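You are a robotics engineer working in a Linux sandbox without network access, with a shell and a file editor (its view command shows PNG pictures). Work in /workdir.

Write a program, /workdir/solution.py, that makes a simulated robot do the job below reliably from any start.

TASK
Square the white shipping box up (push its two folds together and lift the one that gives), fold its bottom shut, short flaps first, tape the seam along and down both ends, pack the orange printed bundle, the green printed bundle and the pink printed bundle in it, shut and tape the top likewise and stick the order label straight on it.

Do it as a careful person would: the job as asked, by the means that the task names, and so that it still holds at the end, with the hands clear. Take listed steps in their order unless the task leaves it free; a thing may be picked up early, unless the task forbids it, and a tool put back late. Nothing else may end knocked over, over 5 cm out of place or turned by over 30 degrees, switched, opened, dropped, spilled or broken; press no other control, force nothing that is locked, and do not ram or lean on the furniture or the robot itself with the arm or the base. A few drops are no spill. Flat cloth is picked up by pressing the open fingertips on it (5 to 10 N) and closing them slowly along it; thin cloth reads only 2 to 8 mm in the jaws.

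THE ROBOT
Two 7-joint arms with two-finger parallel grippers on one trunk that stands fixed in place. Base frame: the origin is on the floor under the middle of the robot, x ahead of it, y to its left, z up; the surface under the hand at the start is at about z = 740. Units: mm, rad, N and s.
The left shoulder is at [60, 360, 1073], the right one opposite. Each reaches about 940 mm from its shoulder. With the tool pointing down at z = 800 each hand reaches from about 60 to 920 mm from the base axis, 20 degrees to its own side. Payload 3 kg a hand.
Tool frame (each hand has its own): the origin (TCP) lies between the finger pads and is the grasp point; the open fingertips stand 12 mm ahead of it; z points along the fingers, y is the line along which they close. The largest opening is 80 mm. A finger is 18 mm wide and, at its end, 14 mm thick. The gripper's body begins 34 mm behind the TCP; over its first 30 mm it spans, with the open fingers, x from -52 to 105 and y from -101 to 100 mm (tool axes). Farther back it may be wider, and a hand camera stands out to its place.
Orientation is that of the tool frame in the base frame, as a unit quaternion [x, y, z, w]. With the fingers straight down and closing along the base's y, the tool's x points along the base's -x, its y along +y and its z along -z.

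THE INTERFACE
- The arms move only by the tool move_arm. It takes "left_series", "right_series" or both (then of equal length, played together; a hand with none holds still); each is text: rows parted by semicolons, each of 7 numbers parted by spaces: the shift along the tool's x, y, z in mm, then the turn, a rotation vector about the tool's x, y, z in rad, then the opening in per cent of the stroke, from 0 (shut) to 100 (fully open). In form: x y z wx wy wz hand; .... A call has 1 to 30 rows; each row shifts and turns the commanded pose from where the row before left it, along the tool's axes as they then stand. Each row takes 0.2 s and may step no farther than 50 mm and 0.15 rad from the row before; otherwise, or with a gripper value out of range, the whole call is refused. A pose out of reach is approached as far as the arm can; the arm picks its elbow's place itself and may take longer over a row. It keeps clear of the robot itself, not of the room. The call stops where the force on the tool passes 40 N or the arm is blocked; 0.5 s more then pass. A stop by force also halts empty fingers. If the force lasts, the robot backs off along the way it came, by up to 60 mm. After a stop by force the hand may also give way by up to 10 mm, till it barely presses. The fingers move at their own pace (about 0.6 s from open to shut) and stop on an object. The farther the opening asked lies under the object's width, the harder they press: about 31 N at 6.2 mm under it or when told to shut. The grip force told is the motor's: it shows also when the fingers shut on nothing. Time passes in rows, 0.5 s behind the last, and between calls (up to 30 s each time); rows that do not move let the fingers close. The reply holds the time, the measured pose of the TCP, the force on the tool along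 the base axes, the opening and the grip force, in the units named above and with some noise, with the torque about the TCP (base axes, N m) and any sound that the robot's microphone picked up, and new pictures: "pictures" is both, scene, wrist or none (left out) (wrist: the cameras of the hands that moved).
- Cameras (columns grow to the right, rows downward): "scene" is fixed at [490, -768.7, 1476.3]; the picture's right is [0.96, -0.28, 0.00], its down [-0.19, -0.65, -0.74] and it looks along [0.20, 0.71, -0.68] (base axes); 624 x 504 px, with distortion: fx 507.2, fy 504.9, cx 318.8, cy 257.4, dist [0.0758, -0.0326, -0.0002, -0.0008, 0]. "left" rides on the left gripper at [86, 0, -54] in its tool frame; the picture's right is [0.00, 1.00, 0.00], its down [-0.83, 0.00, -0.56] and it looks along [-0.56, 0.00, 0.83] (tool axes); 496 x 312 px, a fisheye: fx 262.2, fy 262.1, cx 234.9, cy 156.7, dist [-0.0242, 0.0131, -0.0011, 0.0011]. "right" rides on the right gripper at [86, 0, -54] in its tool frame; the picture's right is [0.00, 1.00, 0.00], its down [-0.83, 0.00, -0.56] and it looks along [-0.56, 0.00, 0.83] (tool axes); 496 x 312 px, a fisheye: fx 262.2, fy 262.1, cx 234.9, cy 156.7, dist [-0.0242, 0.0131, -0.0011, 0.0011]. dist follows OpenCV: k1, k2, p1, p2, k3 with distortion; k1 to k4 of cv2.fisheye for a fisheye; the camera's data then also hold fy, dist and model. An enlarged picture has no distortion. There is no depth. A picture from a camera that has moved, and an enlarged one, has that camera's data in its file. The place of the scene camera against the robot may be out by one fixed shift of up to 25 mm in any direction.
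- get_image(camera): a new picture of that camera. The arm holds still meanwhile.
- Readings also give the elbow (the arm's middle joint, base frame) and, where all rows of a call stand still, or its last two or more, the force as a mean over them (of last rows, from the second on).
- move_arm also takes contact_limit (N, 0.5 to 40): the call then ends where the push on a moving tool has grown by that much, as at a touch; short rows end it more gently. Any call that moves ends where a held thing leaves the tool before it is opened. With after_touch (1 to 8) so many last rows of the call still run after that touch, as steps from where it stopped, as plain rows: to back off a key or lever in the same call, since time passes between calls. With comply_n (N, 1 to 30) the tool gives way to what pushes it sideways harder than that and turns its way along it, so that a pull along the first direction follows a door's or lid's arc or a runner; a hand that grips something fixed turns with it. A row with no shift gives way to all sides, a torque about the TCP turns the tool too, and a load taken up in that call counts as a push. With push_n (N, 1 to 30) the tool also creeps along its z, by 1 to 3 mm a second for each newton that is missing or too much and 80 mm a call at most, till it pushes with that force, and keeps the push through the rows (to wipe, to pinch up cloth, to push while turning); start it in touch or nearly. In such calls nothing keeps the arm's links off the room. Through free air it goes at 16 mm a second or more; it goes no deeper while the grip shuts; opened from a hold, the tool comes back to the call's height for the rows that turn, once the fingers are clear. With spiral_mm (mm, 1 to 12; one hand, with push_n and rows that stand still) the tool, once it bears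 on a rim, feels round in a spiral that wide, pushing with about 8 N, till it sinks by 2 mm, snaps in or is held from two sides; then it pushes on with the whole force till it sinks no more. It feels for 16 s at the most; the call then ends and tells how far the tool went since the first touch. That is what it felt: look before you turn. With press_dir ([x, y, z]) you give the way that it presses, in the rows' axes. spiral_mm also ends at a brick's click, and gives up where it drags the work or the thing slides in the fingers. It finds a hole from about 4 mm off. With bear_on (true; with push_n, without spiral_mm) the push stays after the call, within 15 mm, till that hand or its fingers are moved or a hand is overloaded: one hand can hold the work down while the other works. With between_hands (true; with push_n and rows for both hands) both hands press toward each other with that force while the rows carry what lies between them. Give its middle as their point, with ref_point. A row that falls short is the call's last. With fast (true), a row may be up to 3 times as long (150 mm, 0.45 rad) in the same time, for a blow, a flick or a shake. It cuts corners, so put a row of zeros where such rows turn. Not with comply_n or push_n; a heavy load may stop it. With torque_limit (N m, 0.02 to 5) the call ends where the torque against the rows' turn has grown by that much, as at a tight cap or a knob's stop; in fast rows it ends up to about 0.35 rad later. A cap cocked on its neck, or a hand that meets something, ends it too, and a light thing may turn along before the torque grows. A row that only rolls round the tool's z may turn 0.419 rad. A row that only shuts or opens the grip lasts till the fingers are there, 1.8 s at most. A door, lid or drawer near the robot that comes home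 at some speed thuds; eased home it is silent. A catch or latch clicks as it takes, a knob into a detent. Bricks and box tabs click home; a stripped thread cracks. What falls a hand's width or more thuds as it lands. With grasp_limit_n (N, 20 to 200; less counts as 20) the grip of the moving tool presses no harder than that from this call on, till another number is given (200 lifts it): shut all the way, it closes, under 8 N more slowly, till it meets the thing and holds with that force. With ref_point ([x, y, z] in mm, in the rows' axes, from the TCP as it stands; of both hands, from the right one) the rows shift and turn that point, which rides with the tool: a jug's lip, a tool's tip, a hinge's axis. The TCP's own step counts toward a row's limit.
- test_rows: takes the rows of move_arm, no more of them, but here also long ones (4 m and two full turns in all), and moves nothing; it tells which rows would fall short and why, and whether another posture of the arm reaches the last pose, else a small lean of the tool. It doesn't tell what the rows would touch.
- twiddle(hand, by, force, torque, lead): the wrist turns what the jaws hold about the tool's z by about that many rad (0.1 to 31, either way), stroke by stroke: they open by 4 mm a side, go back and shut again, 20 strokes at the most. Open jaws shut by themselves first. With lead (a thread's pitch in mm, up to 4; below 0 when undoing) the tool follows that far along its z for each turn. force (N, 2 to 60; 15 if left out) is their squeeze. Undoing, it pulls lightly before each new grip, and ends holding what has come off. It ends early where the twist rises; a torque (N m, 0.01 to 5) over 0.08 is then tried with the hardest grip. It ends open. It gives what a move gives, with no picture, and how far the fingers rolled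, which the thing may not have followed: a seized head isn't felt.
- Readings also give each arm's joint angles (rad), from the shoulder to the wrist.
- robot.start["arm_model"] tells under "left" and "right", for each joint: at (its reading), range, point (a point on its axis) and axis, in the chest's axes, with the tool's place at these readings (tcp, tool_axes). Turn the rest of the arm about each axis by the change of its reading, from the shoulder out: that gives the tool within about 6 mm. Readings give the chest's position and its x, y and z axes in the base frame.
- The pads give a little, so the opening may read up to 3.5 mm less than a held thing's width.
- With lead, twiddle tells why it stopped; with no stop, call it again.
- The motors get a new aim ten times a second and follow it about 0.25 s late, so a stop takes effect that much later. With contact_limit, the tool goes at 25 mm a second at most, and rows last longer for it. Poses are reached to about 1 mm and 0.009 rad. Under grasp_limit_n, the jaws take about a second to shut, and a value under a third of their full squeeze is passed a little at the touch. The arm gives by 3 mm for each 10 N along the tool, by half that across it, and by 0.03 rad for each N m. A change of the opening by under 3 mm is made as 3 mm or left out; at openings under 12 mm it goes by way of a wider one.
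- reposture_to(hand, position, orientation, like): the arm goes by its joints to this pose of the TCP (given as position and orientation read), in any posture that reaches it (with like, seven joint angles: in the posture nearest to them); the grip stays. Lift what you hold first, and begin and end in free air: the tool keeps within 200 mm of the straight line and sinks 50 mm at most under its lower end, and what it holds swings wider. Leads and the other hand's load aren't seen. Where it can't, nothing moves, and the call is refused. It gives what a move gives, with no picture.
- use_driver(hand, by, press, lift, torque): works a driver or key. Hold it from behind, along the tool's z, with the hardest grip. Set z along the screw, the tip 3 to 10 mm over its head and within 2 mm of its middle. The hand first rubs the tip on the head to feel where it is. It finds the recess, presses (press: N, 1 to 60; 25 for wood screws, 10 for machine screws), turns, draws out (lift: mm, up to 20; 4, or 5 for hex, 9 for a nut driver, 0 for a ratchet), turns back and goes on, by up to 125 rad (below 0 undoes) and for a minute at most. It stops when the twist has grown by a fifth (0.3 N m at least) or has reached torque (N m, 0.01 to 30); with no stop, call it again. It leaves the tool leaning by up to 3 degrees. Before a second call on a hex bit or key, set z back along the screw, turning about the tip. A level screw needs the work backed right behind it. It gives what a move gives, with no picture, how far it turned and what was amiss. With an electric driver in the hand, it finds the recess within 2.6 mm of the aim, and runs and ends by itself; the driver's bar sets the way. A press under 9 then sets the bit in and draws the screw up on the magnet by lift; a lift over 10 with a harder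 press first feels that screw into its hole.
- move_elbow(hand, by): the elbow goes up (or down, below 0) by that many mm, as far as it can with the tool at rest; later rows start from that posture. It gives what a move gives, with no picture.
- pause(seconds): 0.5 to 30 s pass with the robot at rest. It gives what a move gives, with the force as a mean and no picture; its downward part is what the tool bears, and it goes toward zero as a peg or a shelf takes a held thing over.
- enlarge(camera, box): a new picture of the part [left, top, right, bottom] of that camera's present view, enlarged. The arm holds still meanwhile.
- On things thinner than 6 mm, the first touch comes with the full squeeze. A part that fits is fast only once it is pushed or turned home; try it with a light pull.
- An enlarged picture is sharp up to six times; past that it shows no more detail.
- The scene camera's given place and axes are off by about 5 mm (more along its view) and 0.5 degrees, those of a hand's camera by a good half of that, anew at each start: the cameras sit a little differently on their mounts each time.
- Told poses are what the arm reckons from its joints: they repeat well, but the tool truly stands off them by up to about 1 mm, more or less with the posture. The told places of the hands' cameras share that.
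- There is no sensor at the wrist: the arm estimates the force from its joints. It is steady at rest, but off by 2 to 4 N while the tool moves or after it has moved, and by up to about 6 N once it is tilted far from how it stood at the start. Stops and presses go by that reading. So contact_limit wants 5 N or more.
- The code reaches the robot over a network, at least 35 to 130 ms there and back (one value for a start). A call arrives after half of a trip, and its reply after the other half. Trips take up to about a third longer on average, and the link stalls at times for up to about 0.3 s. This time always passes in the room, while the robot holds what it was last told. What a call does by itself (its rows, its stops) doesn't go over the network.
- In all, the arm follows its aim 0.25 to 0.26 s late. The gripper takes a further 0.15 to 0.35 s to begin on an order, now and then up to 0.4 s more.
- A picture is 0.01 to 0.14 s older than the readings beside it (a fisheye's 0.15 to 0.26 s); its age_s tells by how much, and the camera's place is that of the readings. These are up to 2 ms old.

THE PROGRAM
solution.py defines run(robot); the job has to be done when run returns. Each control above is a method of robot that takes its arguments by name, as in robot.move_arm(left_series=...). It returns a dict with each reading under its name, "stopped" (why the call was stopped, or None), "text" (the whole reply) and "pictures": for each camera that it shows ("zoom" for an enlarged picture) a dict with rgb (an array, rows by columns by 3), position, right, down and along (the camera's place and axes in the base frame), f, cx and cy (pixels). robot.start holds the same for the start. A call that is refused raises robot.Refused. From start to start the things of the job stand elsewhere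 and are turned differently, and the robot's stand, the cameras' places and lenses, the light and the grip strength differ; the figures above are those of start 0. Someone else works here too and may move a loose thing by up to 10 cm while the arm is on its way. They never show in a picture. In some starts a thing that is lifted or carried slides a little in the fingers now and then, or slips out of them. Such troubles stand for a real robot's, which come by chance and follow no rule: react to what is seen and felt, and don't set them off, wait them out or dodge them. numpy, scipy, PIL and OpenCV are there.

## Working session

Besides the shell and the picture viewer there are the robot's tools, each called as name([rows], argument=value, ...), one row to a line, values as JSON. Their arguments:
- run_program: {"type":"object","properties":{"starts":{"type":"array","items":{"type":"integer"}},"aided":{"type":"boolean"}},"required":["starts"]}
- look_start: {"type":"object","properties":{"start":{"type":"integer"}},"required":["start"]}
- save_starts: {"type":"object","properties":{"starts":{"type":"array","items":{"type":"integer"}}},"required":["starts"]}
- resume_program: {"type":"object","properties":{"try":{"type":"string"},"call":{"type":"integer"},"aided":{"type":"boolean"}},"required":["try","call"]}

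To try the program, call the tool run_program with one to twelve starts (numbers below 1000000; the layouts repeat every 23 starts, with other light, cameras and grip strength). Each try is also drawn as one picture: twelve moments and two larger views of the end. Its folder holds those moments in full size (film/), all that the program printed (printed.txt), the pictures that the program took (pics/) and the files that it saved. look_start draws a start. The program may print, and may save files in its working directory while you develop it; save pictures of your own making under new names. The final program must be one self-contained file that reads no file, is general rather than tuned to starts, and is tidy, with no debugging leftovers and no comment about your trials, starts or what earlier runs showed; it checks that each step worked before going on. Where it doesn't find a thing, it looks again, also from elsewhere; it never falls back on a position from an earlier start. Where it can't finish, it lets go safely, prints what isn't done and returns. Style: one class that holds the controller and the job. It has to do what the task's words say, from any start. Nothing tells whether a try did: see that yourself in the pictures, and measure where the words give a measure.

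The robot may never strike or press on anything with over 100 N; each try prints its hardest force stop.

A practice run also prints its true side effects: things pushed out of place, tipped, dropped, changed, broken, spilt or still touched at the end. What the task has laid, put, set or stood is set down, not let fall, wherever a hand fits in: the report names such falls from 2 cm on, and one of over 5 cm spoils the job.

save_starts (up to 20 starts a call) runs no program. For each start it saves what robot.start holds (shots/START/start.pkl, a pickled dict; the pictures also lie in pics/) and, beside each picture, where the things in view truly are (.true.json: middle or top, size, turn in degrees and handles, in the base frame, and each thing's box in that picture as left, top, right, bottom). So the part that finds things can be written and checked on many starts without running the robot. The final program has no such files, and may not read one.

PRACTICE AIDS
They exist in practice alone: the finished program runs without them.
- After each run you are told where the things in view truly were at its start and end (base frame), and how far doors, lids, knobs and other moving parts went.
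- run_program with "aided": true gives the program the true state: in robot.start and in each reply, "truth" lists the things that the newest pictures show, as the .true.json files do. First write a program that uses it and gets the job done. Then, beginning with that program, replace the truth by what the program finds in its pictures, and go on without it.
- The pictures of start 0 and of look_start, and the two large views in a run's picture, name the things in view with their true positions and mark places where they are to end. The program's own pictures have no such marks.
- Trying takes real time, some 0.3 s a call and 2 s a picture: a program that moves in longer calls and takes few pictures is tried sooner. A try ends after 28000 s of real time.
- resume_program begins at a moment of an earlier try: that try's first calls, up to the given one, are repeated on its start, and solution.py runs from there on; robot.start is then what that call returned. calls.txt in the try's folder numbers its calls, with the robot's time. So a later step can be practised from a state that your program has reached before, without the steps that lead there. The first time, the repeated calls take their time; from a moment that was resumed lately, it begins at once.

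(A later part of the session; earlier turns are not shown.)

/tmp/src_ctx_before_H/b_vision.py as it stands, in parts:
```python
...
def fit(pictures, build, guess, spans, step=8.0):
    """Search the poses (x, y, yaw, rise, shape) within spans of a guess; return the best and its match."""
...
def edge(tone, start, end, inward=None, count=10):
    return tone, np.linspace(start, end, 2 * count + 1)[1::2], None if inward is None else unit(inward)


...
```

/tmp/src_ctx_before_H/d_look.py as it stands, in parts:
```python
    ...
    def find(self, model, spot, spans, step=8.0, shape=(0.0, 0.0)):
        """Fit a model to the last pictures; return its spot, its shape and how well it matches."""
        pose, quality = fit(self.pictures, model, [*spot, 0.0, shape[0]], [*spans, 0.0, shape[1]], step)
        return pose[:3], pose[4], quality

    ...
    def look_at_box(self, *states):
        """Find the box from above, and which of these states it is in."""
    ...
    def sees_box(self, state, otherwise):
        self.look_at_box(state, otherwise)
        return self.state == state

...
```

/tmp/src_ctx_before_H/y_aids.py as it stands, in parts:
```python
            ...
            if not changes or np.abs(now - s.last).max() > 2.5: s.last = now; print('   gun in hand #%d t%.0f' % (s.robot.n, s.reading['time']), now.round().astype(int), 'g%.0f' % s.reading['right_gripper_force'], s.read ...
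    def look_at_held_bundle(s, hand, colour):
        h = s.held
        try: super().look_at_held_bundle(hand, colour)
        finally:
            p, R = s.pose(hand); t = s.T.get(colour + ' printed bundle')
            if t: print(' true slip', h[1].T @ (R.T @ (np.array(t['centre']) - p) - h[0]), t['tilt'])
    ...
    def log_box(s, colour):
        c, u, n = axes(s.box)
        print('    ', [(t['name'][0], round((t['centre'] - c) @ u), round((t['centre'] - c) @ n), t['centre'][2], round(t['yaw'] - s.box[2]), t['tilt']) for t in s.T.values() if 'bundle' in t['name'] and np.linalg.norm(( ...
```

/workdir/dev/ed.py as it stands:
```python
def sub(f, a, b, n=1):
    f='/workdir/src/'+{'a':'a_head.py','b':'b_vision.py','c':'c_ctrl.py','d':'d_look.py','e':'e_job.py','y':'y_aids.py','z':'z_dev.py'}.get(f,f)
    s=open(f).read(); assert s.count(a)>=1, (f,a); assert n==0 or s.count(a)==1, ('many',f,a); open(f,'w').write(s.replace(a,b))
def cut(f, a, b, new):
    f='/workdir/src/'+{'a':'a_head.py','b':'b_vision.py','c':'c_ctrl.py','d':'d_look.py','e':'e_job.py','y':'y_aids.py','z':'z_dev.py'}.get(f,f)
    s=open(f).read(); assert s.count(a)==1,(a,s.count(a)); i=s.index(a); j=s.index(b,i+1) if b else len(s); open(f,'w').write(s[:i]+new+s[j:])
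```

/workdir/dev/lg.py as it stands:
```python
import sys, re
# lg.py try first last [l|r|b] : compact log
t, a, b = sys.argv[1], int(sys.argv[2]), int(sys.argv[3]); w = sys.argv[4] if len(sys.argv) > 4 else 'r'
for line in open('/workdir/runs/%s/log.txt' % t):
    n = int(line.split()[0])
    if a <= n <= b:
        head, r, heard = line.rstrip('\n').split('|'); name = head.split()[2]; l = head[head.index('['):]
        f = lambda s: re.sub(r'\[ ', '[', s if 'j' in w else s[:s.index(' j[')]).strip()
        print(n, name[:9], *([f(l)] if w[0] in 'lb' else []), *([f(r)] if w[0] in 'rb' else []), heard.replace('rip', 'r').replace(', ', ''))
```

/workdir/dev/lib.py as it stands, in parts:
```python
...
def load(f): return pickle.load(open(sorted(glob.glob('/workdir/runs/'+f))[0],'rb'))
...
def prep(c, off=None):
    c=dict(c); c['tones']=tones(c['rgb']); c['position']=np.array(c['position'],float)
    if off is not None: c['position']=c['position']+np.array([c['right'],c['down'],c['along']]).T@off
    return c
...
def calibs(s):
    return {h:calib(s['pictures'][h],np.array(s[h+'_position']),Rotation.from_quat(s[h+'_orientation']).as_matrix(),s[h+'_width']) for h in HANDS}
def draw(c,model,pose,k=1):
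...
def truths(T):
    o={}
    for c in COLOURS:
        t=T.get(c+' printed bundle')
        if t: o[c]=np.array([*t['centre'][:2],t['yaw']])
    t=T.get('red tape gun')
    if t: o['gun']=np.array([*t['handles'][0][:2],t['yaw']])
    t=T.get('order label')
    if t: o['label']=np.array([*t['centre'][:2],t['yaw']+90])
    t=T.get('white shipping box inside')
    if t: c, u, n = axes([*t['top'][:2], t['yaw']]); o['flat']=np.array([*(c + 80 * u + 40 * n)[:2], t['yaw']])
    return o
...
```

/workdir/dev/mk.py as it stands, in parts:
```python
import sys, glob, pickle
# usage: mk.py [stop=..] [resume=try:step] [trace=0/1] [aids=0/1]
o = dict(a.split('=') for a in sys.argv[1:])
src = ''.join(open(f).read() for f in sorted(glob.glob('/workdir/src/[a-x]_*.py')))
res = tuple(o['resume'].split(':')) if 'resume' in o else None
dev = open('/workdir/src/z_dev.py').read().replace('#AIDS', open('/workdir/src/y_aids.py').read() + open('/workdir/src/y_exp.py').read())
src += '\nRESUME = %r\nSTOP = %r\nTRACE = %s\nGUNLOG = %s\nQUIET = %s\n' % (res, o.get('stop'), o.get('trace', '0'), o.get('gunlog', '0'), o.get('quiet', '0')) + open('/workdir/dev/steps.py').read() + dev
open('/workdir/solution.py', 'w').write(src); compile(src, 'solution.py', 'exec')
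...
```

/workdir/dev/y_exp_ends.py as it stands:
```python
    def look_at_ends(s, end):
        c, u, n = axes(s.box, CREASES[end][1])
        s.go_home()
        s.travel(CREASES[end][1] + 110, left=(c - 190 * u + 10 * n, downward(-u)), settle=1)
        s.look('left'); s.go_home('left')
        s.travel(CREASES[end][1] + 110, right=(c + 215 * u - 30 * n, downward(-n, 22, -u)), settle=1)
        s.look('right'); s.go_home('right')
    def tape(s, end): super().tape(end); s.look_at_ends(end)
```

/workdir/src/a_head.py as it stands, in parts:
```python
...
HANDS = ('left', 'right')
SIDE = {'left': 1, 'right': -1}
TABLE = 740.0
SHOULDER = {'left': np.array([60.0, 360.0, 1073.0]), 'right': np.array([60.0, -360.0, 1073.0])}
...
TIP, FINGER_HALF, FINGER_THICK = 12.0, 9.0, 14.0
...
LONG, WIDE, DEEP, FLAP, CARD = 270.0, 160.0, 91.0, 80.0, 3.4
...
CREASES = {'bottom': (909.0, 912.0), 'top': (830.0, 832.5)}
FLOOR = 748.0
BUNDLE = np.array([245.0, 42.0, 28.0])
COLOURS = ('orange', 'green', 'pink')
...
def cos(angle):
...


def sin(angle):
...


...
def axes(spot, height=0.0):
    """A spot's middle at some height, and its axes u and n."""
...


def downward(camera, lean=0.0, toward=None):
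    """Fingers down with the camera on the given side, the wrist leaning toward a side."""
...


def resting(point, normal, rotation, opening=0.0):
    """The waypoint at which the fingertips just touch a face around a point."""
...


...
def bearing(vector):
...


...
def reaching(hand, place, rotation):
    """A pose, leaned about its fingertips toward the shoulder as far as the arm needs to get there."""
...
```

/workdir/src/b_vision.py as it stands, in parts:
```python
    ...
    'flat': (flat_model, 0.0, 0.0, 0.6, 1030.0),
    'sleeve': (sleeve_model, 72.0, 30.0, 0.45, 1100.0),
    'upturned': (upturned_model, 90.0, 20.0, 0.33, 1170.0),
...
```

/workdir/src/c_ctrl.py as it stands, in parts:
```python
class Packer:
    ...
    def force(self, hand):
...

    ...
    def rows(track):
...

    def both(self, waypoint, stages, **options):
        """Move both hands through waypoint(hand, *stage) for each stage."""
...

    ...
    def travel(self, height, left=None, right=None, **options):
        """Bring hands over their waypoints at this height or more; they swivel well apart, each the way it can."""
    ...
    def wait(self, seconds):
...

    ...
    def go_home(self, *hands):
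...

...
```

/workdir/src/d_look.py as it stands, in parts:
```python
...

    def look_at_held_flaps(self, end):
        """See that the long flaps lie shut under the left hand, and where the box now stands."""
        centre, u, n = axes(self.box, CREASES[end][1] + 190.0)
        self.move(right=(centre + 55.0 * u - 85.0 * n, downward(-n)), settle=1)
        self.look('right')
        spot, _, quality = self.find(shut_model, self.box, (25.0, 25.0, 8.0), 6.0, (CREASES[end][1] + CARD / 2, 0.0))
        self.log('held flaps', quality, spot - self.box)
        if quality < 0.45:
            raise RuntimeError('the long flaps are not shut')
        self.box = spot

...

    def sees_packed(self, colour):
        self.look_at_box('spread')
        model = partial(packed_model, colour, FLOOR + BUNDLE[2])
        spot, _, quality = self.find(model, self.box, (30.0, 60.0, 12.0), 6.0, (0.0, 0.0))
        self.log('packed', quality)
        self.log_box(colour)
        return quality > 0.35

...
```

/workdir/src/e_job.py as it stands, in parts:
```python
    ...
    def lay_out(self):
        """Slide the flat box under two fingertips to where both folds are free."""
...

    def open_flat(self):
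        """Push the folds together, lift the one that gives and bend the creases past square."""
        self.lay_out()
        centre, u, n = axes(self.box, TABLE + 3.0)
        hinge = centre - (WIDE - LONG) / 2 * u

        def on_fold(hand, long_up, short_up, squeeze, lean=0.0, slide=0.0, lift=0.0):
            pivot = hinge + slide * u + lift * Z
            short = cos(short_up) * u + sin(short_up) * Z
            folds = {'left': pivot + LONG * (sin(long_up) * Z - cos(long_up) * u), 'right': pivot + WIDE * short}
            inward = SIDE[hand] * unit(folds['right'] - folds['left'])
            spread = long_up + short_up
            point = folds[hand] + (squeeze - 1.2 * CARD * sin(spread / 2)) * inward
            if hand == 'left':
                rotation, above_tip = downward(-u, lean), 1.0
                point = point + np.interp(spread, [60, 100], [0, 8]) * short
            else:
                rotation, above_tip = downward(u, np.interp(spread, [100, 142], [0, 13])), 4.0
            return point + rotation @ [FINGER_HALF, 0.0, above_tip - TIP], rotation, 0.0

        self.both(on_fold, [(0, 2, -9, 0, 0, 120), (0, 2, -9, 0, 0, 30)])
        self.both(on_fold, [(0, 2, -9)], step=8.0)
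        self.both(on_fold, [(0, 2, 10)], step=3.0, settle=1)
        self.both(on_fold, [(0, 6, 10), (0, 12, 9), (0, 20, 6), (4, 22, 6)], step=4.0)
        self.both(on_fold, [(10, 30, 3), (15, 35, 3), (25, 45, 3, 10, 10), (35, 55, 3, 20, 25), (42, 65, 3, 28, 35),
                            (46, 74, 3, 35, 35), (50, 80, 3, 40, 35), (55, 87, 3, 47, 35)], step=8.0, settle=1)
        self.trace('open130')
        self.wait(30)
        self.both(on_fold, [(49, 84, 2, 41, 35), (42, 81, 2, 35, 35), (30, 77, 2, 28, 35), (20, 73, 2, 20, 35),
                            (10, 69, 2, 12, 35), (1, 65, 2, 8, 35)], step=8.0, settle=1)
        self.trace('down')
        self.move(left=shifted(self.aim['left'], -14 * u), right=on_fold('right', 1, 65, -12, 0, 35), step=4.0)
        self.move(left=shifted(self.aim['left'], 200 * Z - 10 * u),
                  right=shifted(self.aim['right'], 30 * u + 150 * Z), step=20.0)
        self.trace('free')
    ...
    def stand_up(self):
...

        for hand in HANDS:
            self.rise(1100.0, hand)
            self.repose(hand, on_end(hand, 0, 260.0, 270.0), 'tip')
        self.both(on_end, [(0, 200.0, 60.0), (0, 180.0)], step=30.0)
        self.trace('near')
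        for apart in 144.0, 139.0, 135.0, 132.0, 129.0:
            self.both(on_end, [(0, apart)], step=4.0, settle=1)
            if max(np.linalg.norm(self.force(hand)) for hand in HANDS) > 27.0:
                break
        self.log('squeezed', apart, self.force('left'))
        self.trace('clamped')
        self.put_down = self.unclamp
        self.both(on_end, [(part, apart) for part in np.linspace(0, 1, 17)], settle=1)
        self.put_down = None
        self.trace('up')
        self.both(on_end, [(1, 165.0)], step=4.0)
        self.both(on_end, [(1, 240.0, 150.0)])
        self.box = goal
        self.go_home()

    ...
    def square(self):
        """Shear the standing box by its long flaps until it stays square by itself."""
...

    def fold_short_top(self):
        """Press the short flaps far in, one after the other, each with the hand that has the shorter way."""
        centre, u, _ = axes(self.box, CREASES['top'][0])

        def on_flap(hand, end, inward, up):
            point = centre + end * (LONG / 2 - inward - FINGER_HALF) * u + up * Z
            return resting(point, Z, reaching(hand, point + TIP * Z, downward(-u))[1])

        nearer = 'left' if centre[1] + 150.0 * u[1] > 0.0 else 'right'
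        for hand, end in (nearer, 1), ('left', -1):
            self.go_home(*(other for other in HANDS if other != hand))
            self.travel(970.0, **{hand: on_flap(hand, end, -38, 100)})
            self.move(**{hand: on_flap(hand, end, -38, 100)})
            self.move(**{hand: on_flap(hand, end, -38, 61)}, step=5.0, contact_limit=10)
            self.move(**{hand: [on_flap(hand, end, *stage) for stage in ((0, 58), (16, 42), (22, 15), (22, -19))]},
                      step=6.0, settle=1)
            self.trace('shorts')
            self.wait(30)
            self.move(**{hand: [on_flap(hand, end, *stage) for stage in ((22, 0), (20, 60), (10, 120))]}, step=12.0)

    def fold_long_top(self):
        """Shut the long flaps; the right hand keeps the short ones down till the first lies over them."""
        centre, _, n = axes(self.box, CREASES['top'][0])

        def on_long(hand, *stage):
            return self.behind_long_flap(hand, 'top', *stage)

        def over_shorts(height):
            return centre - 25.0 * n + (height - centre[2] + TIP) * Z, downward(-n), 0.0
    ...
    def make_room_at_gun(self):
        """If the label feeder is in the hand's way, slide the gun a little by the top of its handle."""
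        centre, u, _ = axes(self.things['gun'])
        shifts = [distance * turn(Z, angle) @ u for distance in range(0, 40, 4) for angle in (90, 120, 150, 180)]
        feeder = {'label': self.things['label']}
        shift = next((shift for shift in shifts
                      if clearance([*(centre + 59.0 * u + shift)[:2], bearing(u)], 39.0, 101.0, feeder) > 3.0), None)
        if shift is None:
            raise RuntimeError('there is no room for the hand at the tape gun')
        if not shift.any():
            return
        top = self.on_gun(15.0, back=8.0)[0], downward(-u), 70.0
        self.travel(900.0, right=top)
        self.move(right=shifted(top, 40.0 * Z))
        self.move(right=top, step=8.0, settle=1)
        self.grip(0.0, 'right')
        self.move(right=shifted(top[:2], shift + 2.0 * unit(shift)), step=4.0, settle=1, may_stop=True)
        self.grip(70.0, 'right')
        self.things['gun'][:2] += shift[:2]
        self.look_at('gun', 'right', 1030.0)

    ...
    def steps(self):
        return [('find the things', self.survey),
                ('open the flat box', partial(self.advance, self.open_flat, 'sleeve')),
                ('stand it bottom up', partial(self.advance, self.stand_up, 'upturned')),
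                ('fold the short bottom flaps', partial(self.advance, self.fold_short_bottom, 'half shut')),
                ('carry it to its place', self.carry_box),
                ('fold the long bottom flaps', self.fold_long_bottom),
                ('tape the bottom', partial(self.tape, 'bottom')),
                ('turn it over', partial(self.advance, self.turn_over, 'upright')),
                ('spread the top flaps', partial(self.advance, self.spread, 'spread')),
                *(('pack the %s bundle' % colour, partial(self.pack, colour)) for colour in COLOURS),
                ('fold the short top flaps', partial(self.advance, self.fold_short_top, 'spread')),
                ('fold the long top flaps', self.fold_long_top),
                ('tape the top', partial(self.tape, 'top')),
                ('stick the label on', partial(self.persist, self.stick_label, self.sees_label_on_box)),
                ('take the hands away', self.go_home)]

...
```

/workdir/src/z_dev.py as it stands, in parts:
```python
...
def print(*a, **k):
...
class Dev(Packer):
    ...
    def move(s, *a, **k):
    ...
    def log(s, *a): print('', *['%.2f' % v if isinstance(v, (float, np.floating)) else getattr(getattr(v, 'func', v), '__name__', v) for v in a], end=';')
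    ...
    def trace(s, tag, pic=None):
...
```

```bash
cd /workdir; sed -n '/== green/,/== shorts/p;/== label/,$p' runs/084_start17/detail.txt | cut -c1-260;  python3 dev/lg.py 084_start17 396 412 rj;  python3 dev/lg.py 084_start2 396 425 rj | grep stick
```

```text
== green 209
   green v23 0.98 e[-1  0 -1] 
 box 0.68 [-2.  -3.2  0.4]; held 0.30 -2.25 -5.00; true slip [-1.5 -1.  -0.9] 9
   spread v25 0.85 [691.3 -79.7 -14.7] d[0 0 0] c80  
 packed 0.59;     [('o', -2, 51, 761.0, 184, 0), ('g', -3, -1, 761.0, 185, 0)]
== pink 233
   pink v26 1.00 e[0 1 0] 
 box 0.66 [-0.5 -3.8 -0.4]; held 0.42 2.40 3.10; true slip [-1.6 -1.  -1.1] 11
   spread v28 0.87 [690.6 -82.2 -14.4] d[-1 -2  0] c80  
 packed 0.34;     [('o', -3, 52, 761.0, 183, 0), ('g', -4, 5, 761.0, 185, 0), ('p', -5, -54, 774.0, 179, 27)]
   search v32 0.19 e[167 523  -1]
   pink v32 0.19 e[167 523  -1] 
 
  RETRY lay_in not found: pink;   spread v33 0.86 [690.6 -82.2 -14.3] d[0 0 0] c81  
 packed 0.36;     [('o', -2, 52, 761.0, 183, 0), ('g', -4, 5, 761.0, 185, 0), ('p', -5, -54, 774.0, 179, 27)]
== shorts 279
 tape 0.96;== label 387
   label v42 1.00 e[-1  0  0] 
 feeder 0.30;  !! call 408 stopped in row 30 (right hand): the force on the tool passed its limit at 40 N (the readings are from after the stop); the commanded pose is now the measured one []
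 
  RETRY stick_label stopped in row 30 (right hand): the force on the tool passed its limit at 40 N (the readings are from after the stop); the commanded pose is now the measured one;   top shut v44 0.90 [696.1 -81.7 -14.7] d[-3  1 -2] c834  
 label 0.71 [-11.7 -36.7   1.8];   label at -3 -39 835.0 1.7434640163564143 0
== home 418
== end 421 {'left': (0.8, 'j4', 419), 'right': (0.81, 'j4', 421)}
396 peel_labe [730 -556 846] f[0.4 -3.6 -3. ] w0 j[-0.4 0.7 0.1 1.8 2.3 0.4 -1.1]  
397 peel_labe [733 -554 945] f[-2. -2.3 -1.7] w0 j[-0.4 0.5 0.2 1.9 2.1 0.3 -0.8]  
398 peel_labe [690 -558 1041] f[-2.7 -3.1 -1.6] w0 j[-0.4 0.2 0.1 2.1 1.2 0.2 0.2]  
399 look [690 -558 1041] f[-2.7 -3.1 -1.6] w0 j[-0.4 0.2 0.1 2.1 1.2 0.2 0.2]  
400 stick_lab [676 -116 1014] f[-1.7 -1.4 -0.4] w0 j[1.7 0.9 -1.3 2.1 0.9 0.3 1.8]  
401 stick_lab [683 -117 953] f[-3.1 -3. -0.8] w0 j[1.5 0.9 -1.1 2.1 0.9 0.1 1.7]  
402 stick_lab [683 -117 920] f[-1.4 -3.4 -1.1] w0 j[1.5 0.9 -1. 2.1 1. 0.1 1.7]  
403 stick_lab [649 -109 867] f[1.5 -2.2 3.9] w0 j[1.4 0.8 -0.9 2.1 0.9 0.3 1.7]  
404 grip [648 -109 866] f[-2.6 -1.7 0.3] w20 j[1.4 0.8 -0.9 2.1 0.9 0.3 1.7]  
405 stick_lab [612 -100 871] f[0.4 -4.6 0.1] w20 j[1.4 0.7 -1. 2. 0.8 0.7 1.8]  
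406 stick_lab [602 -99 933] f[0.6 0.2 -1.1] w0 j[1.4 0.6 -1.1 2. 0.7 1. 1.8]  
407 stick_lab [731 -128 857] f[-0.1 -1.2 0.9] w0 j[1. 1. -0.8 1.5 0.8 1.1 1.7]  
408 stick_lab [649 -109 847] f[-0.4 -0.4 0.6] w6 j[1.2 0.8 -0.9 1.8 0.8 0.9 1.7]  
409 let_go [649 -109 847] f[0. -0.1 0.2] w48 j[1.2 0.8 -0.9 1.8 0.8 0.9 1.7]  
410 rise [650 -110 1099] f[-0.1 -1.1 0.8] w48 j[1.3 0.5 -1.2 1.6 0.5 1.3 1.9]  
411 repose [650 -110 1100] f[-0.8 -0.7 1. ] w48 j[1.3 0.5 -1.2 1.6 0.5 1.3 1.9]  
412 repose [520 -300 1130] f[0.6 -0.1 0.7] w48 j[0.1 -0.3 0.1 2.2 0. 1.2 0.1]  
406 stick_lab [637 -99 1014] f[0.5 -0.5 -0.6] w0 j[1.8 0.9 -1.4 2.2 0.9 0.3 1.8]  
407 stick_lab [644 -101 954] f[2. 1.1 -0.9] w0 j[1.7 0.9 -1.2 2.2 1. 0.2 1.8]  
408 stick_lab [645 -101 920] f[0.2 1.1 -1.4] w0 j[1.7 1. -1.1 2.1 1.1 0.2 1.7]  
409 stick_lab [610 -91 867] f[2.7 0.6 0.1] w0 j[1.6 0.9 -1.1 2.1 1.1 0.4 1.7]  
411 stick_lab [574 -82 872] f[1.4 -0.4 0.5] w20 j[1.6 0.8 -1.1 2.1 0.9 0.7 1.8]  
412 stick_lab [565 -80 934] f[1. 0.9 0.7] w0 j[1.6 0.7 -1.2 2. 0.8 1. 1.8]  
413 stick_lab [693 -114 858] f[-0.1 1. -1.1] w0 j[1.1 1. -1. 1.6 0.9 1.1 1.7]  
414 stick_lab [611 -92 847] f[-2.2 -1. 7.7] w0 j[1.4 0.9 -1. 1.9 0.9 0.9 1.7]  
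415 stick_lab [611 -92 858] f[0. -1.2 -0.1] w0 j[1.4 0.8 -1. 1.9 0.9 0.9 1.7]  
```

```bash
cd /workdir/dev; cat > k20.py <<'EOF'
from lib import *
def short_flap_model(end, angle):
    out = cos(angle) * Z - end * sin(angle) * X
    rim = end * LONG / 2 * X + CREASES['top'][0] * Z + FLAP * out
    return [edge('rim', rim - 70.0 * Y, rim + 70.0 * Y, count=14)]
for run in sorted(glob.glob('/workdir/runs/08[34]_start*')):
    for f in sorted(glob.glob(run+'/v*_box.pkl')):
        d=pickle.load(open(f,'rb')); T=d['truth']
        if 'green' in d['things'] and 'orange' in d['things'] and 'white shipping box inside' not in T: continue
        t=T.get('white shipping box front top flap') or T.get('white shipping box back top flap')
        if not t or not -90<t['now']<-60: continue
        P=[prep(c) for c in d['pictures'].values()]
        box,q=fit(P,spread_model,[*d['box'],0,78],[60,60,8,0,6],10.); box=box[:3]
        o=[]
        for end,nm in ((1,'left'),(-1,'right')):
            pose,q=fit(P,partial(short_flap_model,end),[*box,0,50],[0,0,0,0,60],4.)
            tt=T.get('white shipping box %s top flap'%nm)
            o+=['%4.0f q%.2f (%s)'%(pose[4],q,tt and round(tt['now']))]
        qs=[]
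        for c in COLOURS:
            qs.append(fit(P,partial(packed_model,c,FLOOR+BUNDLE[2]),[*box,0,0],[30,60,12,0,0],6.)[1])
        print(f[14:].replace('_box.pkl',''),*o,np.array(qs), ''.join(c[0] for c in COLOURS if c in d['things']))
EOF
python3 k20.py
```

```text
084_start12/v18   -0 q0.46 (0)   -1 q0.92 (0) [0.02 0.   0.  ] ogp
084_start12/v21   -0 q0.49 (0)   -1 q0.91 (0) [0.79 0.   0.  ] ogp
084_start12/v23   -0 q0.46 (0)   -1 q0.92 (0) [0.79 0.   0.  ] gp
084_start12/v27    0 q0.51 (0)   -1 q0.92 (0) [0.72 0.64 0.  ] gp
084_start12/v30   -0 q0.49 (0)   -1 q0.91 (0) [0.71 0.62 0.86] p
084_start12/v31  121 q0.37 (79)  118 q0.22 (79) [0.06 0.   0.  ] 
084_start16/v19   -0 q0.52 (0)   -1 q0.92 (0) [0.03 0.   0.  ] ogp
084_start16/v22   -1 q0.54 (0)   -1 q0.93 (0) [0.9 0.  0. ] ogp
084_start16/v25   -0 q0.53 (0)   -1 q0.92 (0) [0.76 0.68 0.  ] gp
084_start16/v28    0 q0.47 (0)   -1 q0.92 (0) [0.73 0.62 0.79] p
084_start16/v29    0 q0.59 (1)   -0 q0.89 (0) [0.75 0.71 0.92] 
084_start17/v19   -1 q0.70 (0)   -1 q0.91 (0) [0.02 0.   0.  ] ogp
084_start17/v22   -1 q0.64 (0)   -0 q0.91 (0) [0.77 0.   0.  ] ogp
084_start17/v25   -1 q0.67 (0)   -1 q0.91 (0) [0.69 0.59 0.  ] gp
084_start17/v28   -1 q0.67 (0)   -1 q0.91 (0) [0.7  0.61 0.34] p
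084_start17/v33   -1 q0.68 (0)   -1 q0.92 (0) [0.73 0.6  0.36] p
084_start17/v34  121 q0.37 (79)  117 q0.27 (79) [0.1 0.  0. ] 
084_start2/v18   -1 q0.48 (0)   -1 q0.87 (0) [0.01 0.   0.  ] ogp
084_start2/v20   -1 q0.49 (0)   -1 q0.87 (0) [0.01 0.   0.  ] ogp
084_start2/v23   -1 q0.37 (0)   -1 q0.86 (0) [0.91 0.   0.  ] ogp
084_start2/v27   -1 q0.41 (0)   -1 q0.87 (0) [0.71 0.85 0.  ] gp
084_start2/v29   -1 q0.38 (0)   -1 q0.87 (0) [0.71 0.86 0.  ] p
084_start2/v32   61 q0.46 (0)   -1 q0.87 (0) [0.71 0.87 0.98] p
084_start2/v33  121 q0.22 (79)  113 q0.00 (79) [0.03 0.   0.  ] 
084_start4/v23   -2 q0.66 (0)   -1 q0.93 (0) [0.02 0.   0.  ] ogp
084_start4/v26   -1 q0.63 (0)   -1 q0.92 (0) [0.93 0.   0.  ] ogp
084_start4/v28   -1 q0.64 (0)   -1 q0.92 (0) [0.92 0.   0.  ] gp
084_start4/v32   -1 q0.66 (0)   -1 q0.93 (0) [0.77 0.84 0.  ] gp
084_start4/v35   -1 q0.62 (0)   -1 q0.93 (0) [0.76 0.84 0.95] p
084_start4/v36   80 q0.50 (79)    1 q0.92 (2) [0.41 0.4  0.45] 
084_start5/v18   -2 q0.59 (0)   -1 q0.96 (0) [0.01 0.   0.  ] ogp
084_start5/v21   -1 q0.71 (0)   -1 q0.95 (0) [0.89 0.   0.  ] ogp
084_start5/v24   -1 q0.64 (0)   -1 q0.96 (0) [0.73 0.78 0.  ] gp
084_start5/v27   -1 q0.68 (0)   -1 q0.95 (0) [0.73 0.81 0.97] p
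084_start5/v28   80 q0.44 (79)    0 q0.94 (1) [0.41 0.45 0.48] 
084_start5/v29  121 q0.31 (79)    0 q0.95 (1) [0.42 0.44 0.49] 
```

```bash
cd /workdir/dev; cat > /tmp/e.py <<'EOF'
from ed import *
cut('d', "    def sees_packed(self, colour):", "    def look_at_held_bundle", '''    def in_box(self, colour):
        """How much of a bundle's two end caps the last pictures show on the floor of the box."""
        quality = self.find(partial(packed_model, colour, FLOOR + BUNDLE[2]), self.box, (30.0, 60.0, 12.0), 6.0)[2]
        self.log('packed', quality)
        return quality

    def sees_packed(self, colour):
        self.look_at_box('spread')
        self.log_box(colour)
        return self.in_box(colour) > 0.25

    def sees_bundles_covered(self):
        self.look_at_box('spread')
        return max(map(self.in_box, COLOURS)) < 0.2

''')
cut('e', "    def fold_short_top(self):", "    def fold_long_top", '''    def fold_short_top(self):
        """Press both short flaps far in; while one hand pushes, the other keeps the box from sliding."""
        centre, u, _ = axes(self.box, CREASES['top'][0])

        def on_flap(hand, inward, up, lean=25.0):
            point = centre - SIDE[hand] * (LONG / 2 - inward - FINGER_HALF) * u + up * Z
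            rotation = downward(-u, lean * (hand == 'left'))
            return resting(point, Z, reaching(hand, point + TIP * Z, rotation)[1])

        folding = (-38, 61), (0, 58), (16, 42), (22, 15), (22, -19)
        self.travel(970.0, on_flap('left', -38, 100, 33.0), on_flap('right', -38, 100))
        self.move(on_flap('left', -38, 100, 33.0), on_flap('right', -38, 100))
        self.move(on_flap('left', -38, -20, 33.0), on_flap('right', -38, 61), step=10.0, contact_limit=10)
        self.move(left=on_flap('left', -22, -20, 33.0), step=4.0)
        self.move(right=[on_flap('right', *stage) for stage in folding], step=6.0, settle=1)
        self.trace('far')
        self.move(left=[on_flap('left', -38, -20, 33.0)] + [on_flap('left', *stage) for stage in folding], step=6.0, settle=1)
        self.trace('shorts')
        self.wait(30)
        self.both(on_flap, [(22, 0), (20, 60), (10, 120)], step=12.0)

''')
sub('e', "partial(self.advance, self.fold_short_top, 'spread')", "partial(self.persist, self.fold_short_top, self.sees_bundles_covered)")
sub('e', "for distance in range(0, 40, 4)", "for distance in range(0, 120, 4)")
sub('e', "slide the gun a little by the top of its handle", "slide the gun aside by the top of its handle")
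# opening again from a sleeve
cut('e', "    def open_flat(self):", "        def on_fold", '''    def open_flat(self):
        """Push the folds together, lift the one that gives and bend the creases past square."""
        if self.state == 'flat':
            self.lay_out()
        centre, u, n = axes(self.box, TABLE + 3.0)
        first = max(2.0, self.corner)
        hinge = centre + (LONG - WIDE * cos(first)) / 2 * u

''')
cut('e', "        self.both(on_fold, [(0, 2, -9, 0, 0, 120)", "        self.trace('open130')", '''        rising = [(0, 6, 10), (0, 12, 9), (0, 20, 6), (4, 22, 6)]
        lifting = [(10, 30, 3), (15, 35, 3), (25, 45, 3, 10, 10), (35, 55, 3, 20, 25), (42, 65, 3, 28, 35),
                   (46, 74, 3, 35, 35), (50, 80, 3, 40, 35), (55, 87, 3, 47, 35)]
        self.both(on_fold, [(0, first, -9, 0, 0, 120 + first), (0, first, -9, 0, 0, 30)])
        self.both(on_fold, [(0, first, -9)], step=8.0)
        self.both(on_fold, [(0, first, 10)], step=3.0, settle=1)
        for stages, step in (rising, 4.0), (lifting, 8.0):
            self.both(on_fold, [stage for stage in stages if stage[0] + stage[1] > first] or [(0, first, 10)], step=step)
''')
sub('e', "partial(self.advance, self.open_flat, 'sleeve')", "partial(self.persist, self.open_flat, self.sees_open_sleeve)")
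sub('d', "    def look_at_held_flaps", '''    def sees_open_sleeve(self):
        return self.sees_box('sleeve', 'flat') and self.corner > 60.0

    def look_at_held_flaps''')
sub('b', "'sleeve': (sleeve_model, 72.0, 30.0,", "'sleeve': (sleeve_model, 60.0, 40.0,")
sub('e', """            if max(np.linalg.norm(self.force(hand)) for hand in HANDS) > 27.0:
                break
        self.log('squeezed', apart, self.force('left'))
        self.trace('clamped')
        self.put_down = self.unclamp
""", """            if max(np.linalg.norm(self.force(hand)) for hand in HANDS) > 27.0:
                break
        self.log('squeezed', apart, self.force('left'))
        self.trace('clamped')
        self.put_down = self.unclamp
        if apart > 132.0:
            raise RuntimeError('the sleeve jams between the hands')
""")
EOF
PYTHONPATH=. python3 /tmp/e.py; cd ..; python3 dev/mk.py resume=084_start4:shorts stop=tape2 trace=2
```

```text
resume 084_start4 call 303
```

resume_program(try="084_start4", call=303, aided=true)

```text
start 4: the program ran to its end; ended at 906 s after 40 calls; force stops 0; side effects: order box back top is still touched; order box front top is still touched; picture: runs/086_start4/film.png
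truly, at the start (base frame, mm): white shipping box middle [670.0, 129.0, 742.0], turned -94.0 degrees; orange printed bundle middle [731.0, 357.0, 754.0], turned -2.0 degrees; white shipping box inside top [631.0, 132.0, 823.0], turned -94.0 degrees; green printed bundle middle [729.0, 480.0, 754.0], turned 0.0 degrees; pink printed bundle middle [709.0, 568.0, 754.0], turned -179.0 degrees; order label middle [833.0, -398.0, 815.0], turned -78.0 degrees; white shipping box back bottom flap middle [572.0, -23.0, 751.0], turned to 0.0 degrees (shut 90.0, open 0.0); white shipping box right bottom flap middle [572.0, -79.0, 745.0], turned to -0.0 degrees (shut 90.0, open 0.0); white shipping box back wall middle [658.0, -30.0, 751.0], turned to 178.0 degrees (shut 90.0, open 0.0); white shipping box right wall middle [654.0, -85.0, 745.0], turned to 2.0 degrees (shut 90.0, open 0.0); white shipping box front bottom flap middle [584.0, 136.0, 742.0], turned to 0.0 degrees (shut 90.0, open 0.0); white shipping box back top flap middle [744.0, -37.0, 751.0], turned to 0.0 degrees (shut 90.0, open 0.0); white shipping box right top flap middle [736.0, -91.0, 745.0], turned to -0.0 degrees (shut 90.0, open 0.0); white shipping box left bottom flap middle [592.0, 191.0, 748.0], turned to 0.0 degrees (shut 90.0, open 0.0); white shipping box left wall middle [674.0, 184.0, 748.0], turned to 2.0 degrees (shut 90.0, open 0.0); white shipping box front top flap middle [756.0, 123.0, 742.0], turned to 0.0 degrees (shut 90.0, open 0.0)
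truly, at the end (base frame, mm): white shipping box middle [647.0, -78.0, 787.0], turned 170.0 degrees; orange printed bundle middle [668.0, 53.0, 761.0], turned -9.0 degrees; white shipping box inside top [662.0, 2.0, 748.0], turned 170.0 degrees; green printed bundle middle [660.0, 10.0, 761.0], turned -9.0 degrees; pink printed bundle middle [650.0, -35.0, 761.0], turned 170.0 degrees; order label middle [833.0, -398.0, 815.0], turned -78.0 degrees; white shipping box right top flap middle [566.0, 20.0, 829.0], turned to 90.0 degrees (shut 90.0, open 0.0); white shipping box right wall middle [526.0, 27.0, 787.0], turned to 89.4 degrees (shut 90.0, open 0.0); white shipping box back top flap middle [668.0, 43.0, 833.0], turned to 90.3 degrees (shut 90.0, open 0.0); white shipping box front top flap middle [654.0, -38.0, 833.0], turned to 90.3 degrees (shut 90.0, open 0.0); white shipping box back wall middle [675.0, 83.0, 787.0], turned to 90.6 degrees (shut 90.0, open 0.0); white shipping box left top flap middle [756.0, -15.0, 829.0], turned to 90.0 degrees (shut 90.0, open 0.0); white shipping box left wall middle [796.0, -21.0, 787.0], turned to 89.4 degrees (shut 90.0, open 0.0); red tape gun middle [806.0, -225.0, 769.0], turned -3.0 degrees; label feeder middle [858.0, -393.0, 777.0], turned -78.0 degrees; box leaflet middle [1001.0, 171.0, 873.0], turned -82.0 degrees
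truly, parts that move: white shipping box back bottom flap turns from 90 (shut) to 0 (open) degrees: 0 at the start, 0 to 90.5 on the way, 90 at the end; white shipping box right bottom flap turns from 90 (shut) to 0 (open) degrees: -0 at the start, -0 to 153.6 on the way, 89.8 at the end; white shipping box back wall turns from 90 (shut) to 0 (open) degrees: 178 at the start, 45 to 178 on the way, 90.6 at the end; white shipping box right wall turns from 90 (shut) to 0 (open) degrees: 2 at the start, 2 to 135 on the way, 89.4 at the end; white shipping box front bottom flap turns from 90 (shut) to 0 (open) degrees: 0 at the start, -0.2 to 90.6 on the way, 90.1 at the end; white shipping box back top flap turns from 90 (shut) to 0 (open) degrees: 0 at the start, -145 to 90.3 on the way, 90.3 at the end; white shipping box right top flap turns from 90 (shut) to 0 (open) degrees: -0 at the start, -0 to 126.3 on the way, 90 at the end; white shipping box left bottom flap turns from 90 (shut) to 0 (open) degrees: 0 at the start, 0 to 155.5 on the way, 89.8 at the end
== shorts 303
far #308 t=770 L[508 32 826] f[ 1.3 -2.7 1.8] w0 j-1.9,0.4,2.0 R[763 -16 828] f[0.9 0.4 7.7] w0 j0.1,1.1,0.6 thud
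      BOX[643, -79, 787] y169 t90 Bw=90 bbf=90 btf=-77 fbf=90 lbf=90 ltf=124 lw=89 rbf=90 rtf=4 rw=90
shorts #311 t=779 L[554 23 828] f[ 3.3 -3.9 5.9] w0 j-1.4,0.4,1.6 R[762 -16 827] f[0.7 0.1 5.3] w0 j0.1,1.1,0.6 thud
      BOX[645, -80, 787] y169 t90 Bw=91 bbf=90 btf=-77 fbf=90 lbf=90 ltf=124 lw=89 rbf=90 rtf=125 rw=89
   spread v38 0.85 [659.8   2.5 -10.8] d[-1  0  0] c76  
 packed 0.11; packed 0.00; packed 0.00;== top 317 l(0.01, 'j7', 306)
clamp #320 t=826 L[738 179 950] f[ 3. -1.2 1.7] w0 j-0.1,1.0,-1.5 R[655 -21 792] f[-1. 0. 4.2] w0 j-0.1,0.7,-0.8 thud
      BOX[645, -80, 787] y169 t90 Bw=91 btf=-77 ftf=-80 ltf=95 lw=89 rtf=95 rw=89
p40 #324 t=836 L[714 47 888] f[ 1.9 -0.3 -0.1] w0 j0.0,0.8,-1.6 R[655 -21 792] f[-0.5 0.3 4.2] w0 j-0.1,0.7,-0.8 thud
      BOX[645, -80, 787] y169 t90 Bw=91 btf=40 ftf=-80 ltf=95 lw=89 rtf=95 rw=89
p90 #327 t=843 L[713 37 850] f[-0.7 -6.2 8.2] w0 j-0.1,0.8,-1.4 R[ 636 -120 972] f[ 0.6 1.7 -1.1] w0 j-0.0,0.9,-1.0 thud
      BOX[646, -79, 787] y169 t90 Bw=91 btf=90 ftf=-78 ltf=90 lw=89 rtf=90 rw=89
q90 #331 t=856 L[713 39 850] f[ 0.1 -3.8 8.1] w0 j-0.1,0.8,-1.4 R[696 -41 852] f[1.7 5. 7. ] w0 j0.5,0.5,-1.4 thud
      BOX[647, -78, 787] y170 t90 Bw=91 btf=90 ftf=86 ltf=90 lw=89 rtf=90 rw=89
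let up #335 t=892 L[722 90 955] f[ 1.6 -4.1 0.4] w0 j-0.1,0.9,-1.4 R[696 -41 849] f[-0.8 2. 9.7] w0 j0.5,0.5,-1.4 thud
      BOX[647, -78, 787] y170 t90 Bw=91 btf=32 ftf=90 ltf=90 lw=89 rtf=90 rw=89
astride #338 t=902 L[549 24 848] f[-3.7 0.4 19. ] w48 j-0.5,0.5,0.8 R[696 -42 849] f[-0.6 2.1 9.6] w0 j0.5,0.5,-1.4 thud
      BOX[647, -78, 787] y170 t90 Bw=91 btf=90 ftf=90 ltf=90 lw=89 rtf=90 rw=89
held #340 t=904 L[549 24 848] f[-4.4 0.7 19.6] w48 j-0.5,0.5,0.8 R[696 -44 903] f[ 0.5 -0.5 -0.5] w0 j0.5,0.6,-1.4 thud
      BOX[647, -78, 787] y170 t90 Bw=91 btf=90 ftf=90 ltf=90 lw=89 rtf=90 rw=89
 held flaps 0.77 [2.2 0.5 0.8];== tape2 343
```

```bash
cd /workdir; cat > src/y_exp.py <<'EOF'
    def fold_long_top(s):
        for x, y in (655, 40), (707, 40), (707, -20), (655, -140), (707, -140):
            spot = np.array([x, y, bearing([x, y] - SHOULDER['right'][:2]) - 41.0])
            centre, u, _ = axes(spot, CREASES['top'][0])
            for lean in 0, 10, 18:
                def on_flap(hand, inward, up):
                    point = centre - SIDE[hand] * (LONG / 2 - inward - FINGER_HALF) * u + up * Z
                    return resting(point, Z, reaching(hand, point + TIP * Z, downward(-u, lean * (hand == 'left')))[1])
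                if lean == 0: s.go_home()
                ok = s.travel(970.0, *(on_flap(h, -38, 100) for h in HANDS), may_stop=True)
                st = (-38, 61), (0, 58), (16, 42), (22, 15), (22, -19)
                r = s.robot.test_rows(**{h + '_series': s.rows([(*s.aim[h], 0)] + [on_flap(h, *g) for g in st]) for h in HANDS})
                print(x, y, lean, np.array(s.reading['left_joint angles'])[4:], r['text'][:230].replace('\n', ' '))
        raise RuntimeError('exp')
EOF
python3 dev/mk.py resume=086_start4:top
```

```text
resume 086_start4 call 317
```

resume_program(try="086_start4", call=317)

```text
start 4: the program ran to its end; ended at 882 s after 46 calls; force stops 0; side effects: none; picture: runs/087_start4/film.png
truly, at the start (base frame, mm): white shipping box middle [670.0, 129.0, 742.0], turned -94.0 degrees; orange printed bundle middle [731.0, 357.0, 754.0], turned -2.0 degrees; white shipping box inside top [631.0, 132.0, 823.0], turned -94.0 degrees; green printed bundle middle [729.0, 480.0, 754.0], turned 0.0 degrees; pink printed bundle middle [709.0, 568.0, 754.0], turned -179.0 degrees; order label middle [833.0, -398.0, 815.0], turned -78.0 degrees; white shipping box back bottom flap middle [572.0, -23.0, 751.0], turned to 0.0 degrees (shut 90.0, open 0.0); white shipping box right bottom flap middle [572.0, -79.0, 745.0], turned to -0.0 degrees (shut 90.0, open 0.0); white shipping box back wall middle [658.0, -30.0, 751.0], turned to 178.0 degrees (shut 90.0, open 0.0); white shipping box right wall middle [654.0, -85.0, 745.0], turned to 2.0 degrees (shut 90.0, open 0.0); white shipping box front bottom flap middle [584.0, 136.0, 742.0], turned to 0.0 degrees (shut 90.0, open 0.0); white shipping box back top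 flap middle [744.0, -37.0, 751.0], turned to 0.0 degrees (shut 90.0, open 0.0); white shipping box right top flap middle [736.0, -91.0, 745.0], turned to -0.0 degrees (shut 90.0, open 0.0); white shipping box left bottom flap middle [592.0, 191.0, 748.0], turned to 0.0 degrees (shut 90.0, open 0.0); white shipping box left wall middle [674.0, 184.0, 748.0], turned to 2.0 degrees (shut 90.0, open 0.0); white shipping box front top flap middle [756.0, 123.0, 742.0], turned to 0.0 degrees (shut 90.0, open 0.0)
truly, at the end (base frame, mm): white shipping box middle [645.0, -80.0, 787.0], turned 169.0 degrees; orange printed bundle middle [667.0, 51.0, 761.0], turned -10.0 degrees; white shipping box inside top [660.0, 1.0, 748.0], turned 169.0 degrees; green printed bundle middle [659.0, 8.0, 761.0], turned -10.0 degrees; pink printed bundle middle [648.0, -37.0, 761.0], turned 169.0 degrees; order label middle [833.0, -398.0, 815.0], turned -78.0 degrees; white shipping box front top flap middle [637.0, -119.0, 841.0], turned to -78.3 degrees (shut 90.0, open 0.0); white shipping box right top flap middle [564.0, 19.0, 839.0], turned to 76.3 degrees (shut 90.0, open 0.0); red tape gun middle [806.0, -225.0, 769.0], turned -3.0 degrees; white shipping box right wall middle [525.0, 27.0, 787.0], turned to 89.4 degrees (shut 90.0, open 0.0); white shipping box right bottom flap middle [565.0, 19.0, 746.0], turned to 89.8 degrees (shut 90.0, open 0.0); white shipping box left top flap middle [755.0, -18.0, 840.0], turned to 74.8 degrees (shut 90.0, open 0.0); white shipping box front bottom flap middle [652.0, -40.0, 742.0], turned to 90.1 degrees (shut 90.0, open 0.0); white shipping box left wall middle [794.0, -25.0, 787.0], turned to 89.4 degrees (shut 90.0, open 0.0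); white shipping box back top flap middle [682.0, 120.0, 842.0], turned to -77.0 degrees (shut 90.0, open 0.0); white shipping box back wall middle [674.0, 81.0, 787.0], turned to 90.6 degrees (shut 90.0, open 0.0)
truly, parts that move: white shipping box back bottom flap turns from 90 (shut) to 0 (open) degrees: 0 at the start, 0 to 0 on the way, 0 at the end; white shipping box right bottom flap turns from 90 (shut) to 0 (open) degrees: -0 at the start, -0 to 90 on the way, 89.8 at the end; white shipping box back wall turns from 90 (shut) to 0 (open) degrees: 178 at the start, 90.5 to 178 on the way, 90.6 at the end; white shipping box right wall turns from 90 (shut) to 0 (open) degrees: 2 at the start, 2 to 89.5 on the way, 89.4 at the end; white shipping box front bottom flap turns from 90 (shut) to 0 (open) degrees: 0 at the start, 0 to 90.3 on the way, 90.1 at the end; white shipping box back top flap turns from 90 (shut) to 0 (open) degrees: 0 at the start, -77 to 0 on the way, -77 at the end; white shipping box right top flap turns from 90 (shut) to 0 (open) degrees: -0 at the start, -0 to 126.3 on the way, 76.3 at the end; white shipping box left bottom flap turns from 90 (shut) to 0 (open) degrees: 0 at the start, 0 to 90 on the way, 89.8 at the end
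== top 317 l(0.01, 'j7', 306)
655 40 0 [-0.   0.8  0.5] left hand would fall short: row 3 (row 3: the arm would meet the other arm; short by 14.0 mm and 0.0 rad; another posture of the arm reaches the last pose)
655 40 10 [-0.2  0.6  0.6] every row is in reach
655 40 18 [-0.3  0.4  0.8] every row is in reach
707 40 0 [-0.1  0.9  0.4] left hand would fall short: row 2, 3 (row 2: the arm would meet the other arm; short by 12.0 mm and 0.0 rad; no clear posture reaches the last pose from here; it does with the tool turned by [-0.262, 0.035, 0.0] rad about the base
707 40 10 [-0.2  0.6  0.5] right hand would fall short: row 1 (row 1: the arm is stretched; short by 10.0 mm and 0.017 rad; another posture of the arm reaches the last pose)
707 40 18 [-0.3  0.4  0.7] every row is in reach
707 -20 0 [-0.1  0.9  0.5] right hand would fall short: row 4 (row 4: the arm would meet the other arm; short by 10.0 mm and 0.0 rad; another posture of the arm reaches the last pose)
707 -20 10 [-0.2  0.7  0.5] left hand would fall short: row 4 (row 4: the arm would meet the other arm; short by 10.0 mm and 0.0 rad; another posture of the arm reaches the last pose)
707 -20 18 [-0.3  0.5  0.7] every row is in reach
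655 -140 0 [-0.2  0.9  0.5] left hand would fall short: row 3 (row 3: the arm would meet the other arm; short by 13.0 mm and 0.0 rad; another posture of the arm reaches the last pose)
655 -140 10 [-0.3  0.7  0.6] every row is in reach
655 -140 18 [-0.4  0.5  0.8] every row is in reach
707 -140 0 [-0.2  1.   0.5] left hand would fall short: row 3 (row 3: the arm would meet the other arm; short by 13.0 mm and 0.0 rad; another posture of the arm reaches the last pose)
707 -140 10 [-0.3  0.7  0.5] every row is in reach
707 -140 18 [-0.4  0.6  0.6] every row is in reach
FAILED exp [('<lambda>', 1466), ('fold_long_top', 1583)]
failed #362 t=882 L[552 -76 970] f[ 1.5 -4.5 1. ] w0 j-0.4,0.6,0.6 R[ 858 -202 970] f[ 1.2 0.3 -1. ] w0 j-0.0,1.2,0.6 thud
[[0.457, 0.337, 0.286, 1.995, -0.372, 0.553, 0.621], [0.18, 0.984, 0.03, 0.833, -0.023, 1.204, 0.586]]
```

```bash
cd /workdir/dev; cp y_exp_ends.py ../src/y_exp.py; cat > /tmp/e.py <<'EOF'
from ed import *
cut('e', "    def fold_short_top(self):", "    def fold_long_top", '''    def fold_short_top(self):
        """Press both short flaps far in at once, so that the box does not slide; the left wrist leans clear of the right."""
        centre, u, _ = axes(self.box, CREASES['top'][0])

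        def on_flap(hand, inward, up):
            point = centre - SIDE[hand] * (LONG / 2 - inward - FINGER_HALF) * u + up * Z
            return resting(point, Z, reaching(hand, point + TIP * Z, downward(-u, 21.0 * (hand == 'left')))[1])

        self.go_home()
        self.travel(970.0, *(on_flap(hand, -38, 100) for hand in HANDS))
        self.both(on_flap, [(-38, 100)])
        self.both(on_flap, [(-38, 61)], step=5.0, contact_limit=10)
        self.both(on_flap, [(0, 58), (16, 42), (22, 15), (22, -19)], step=6.0, settle=1)
        self.trace('shorts')
        self.wait(30)
        self.both(on_flap, [(22, 0), (20, 60), (10, 120)], step=12.0)

''')
EOF
PYTHONPATH=. python3 /tmp/e.py; cd ..; python3 dev/mk.py quiet=1
```

```text
(no output)
```

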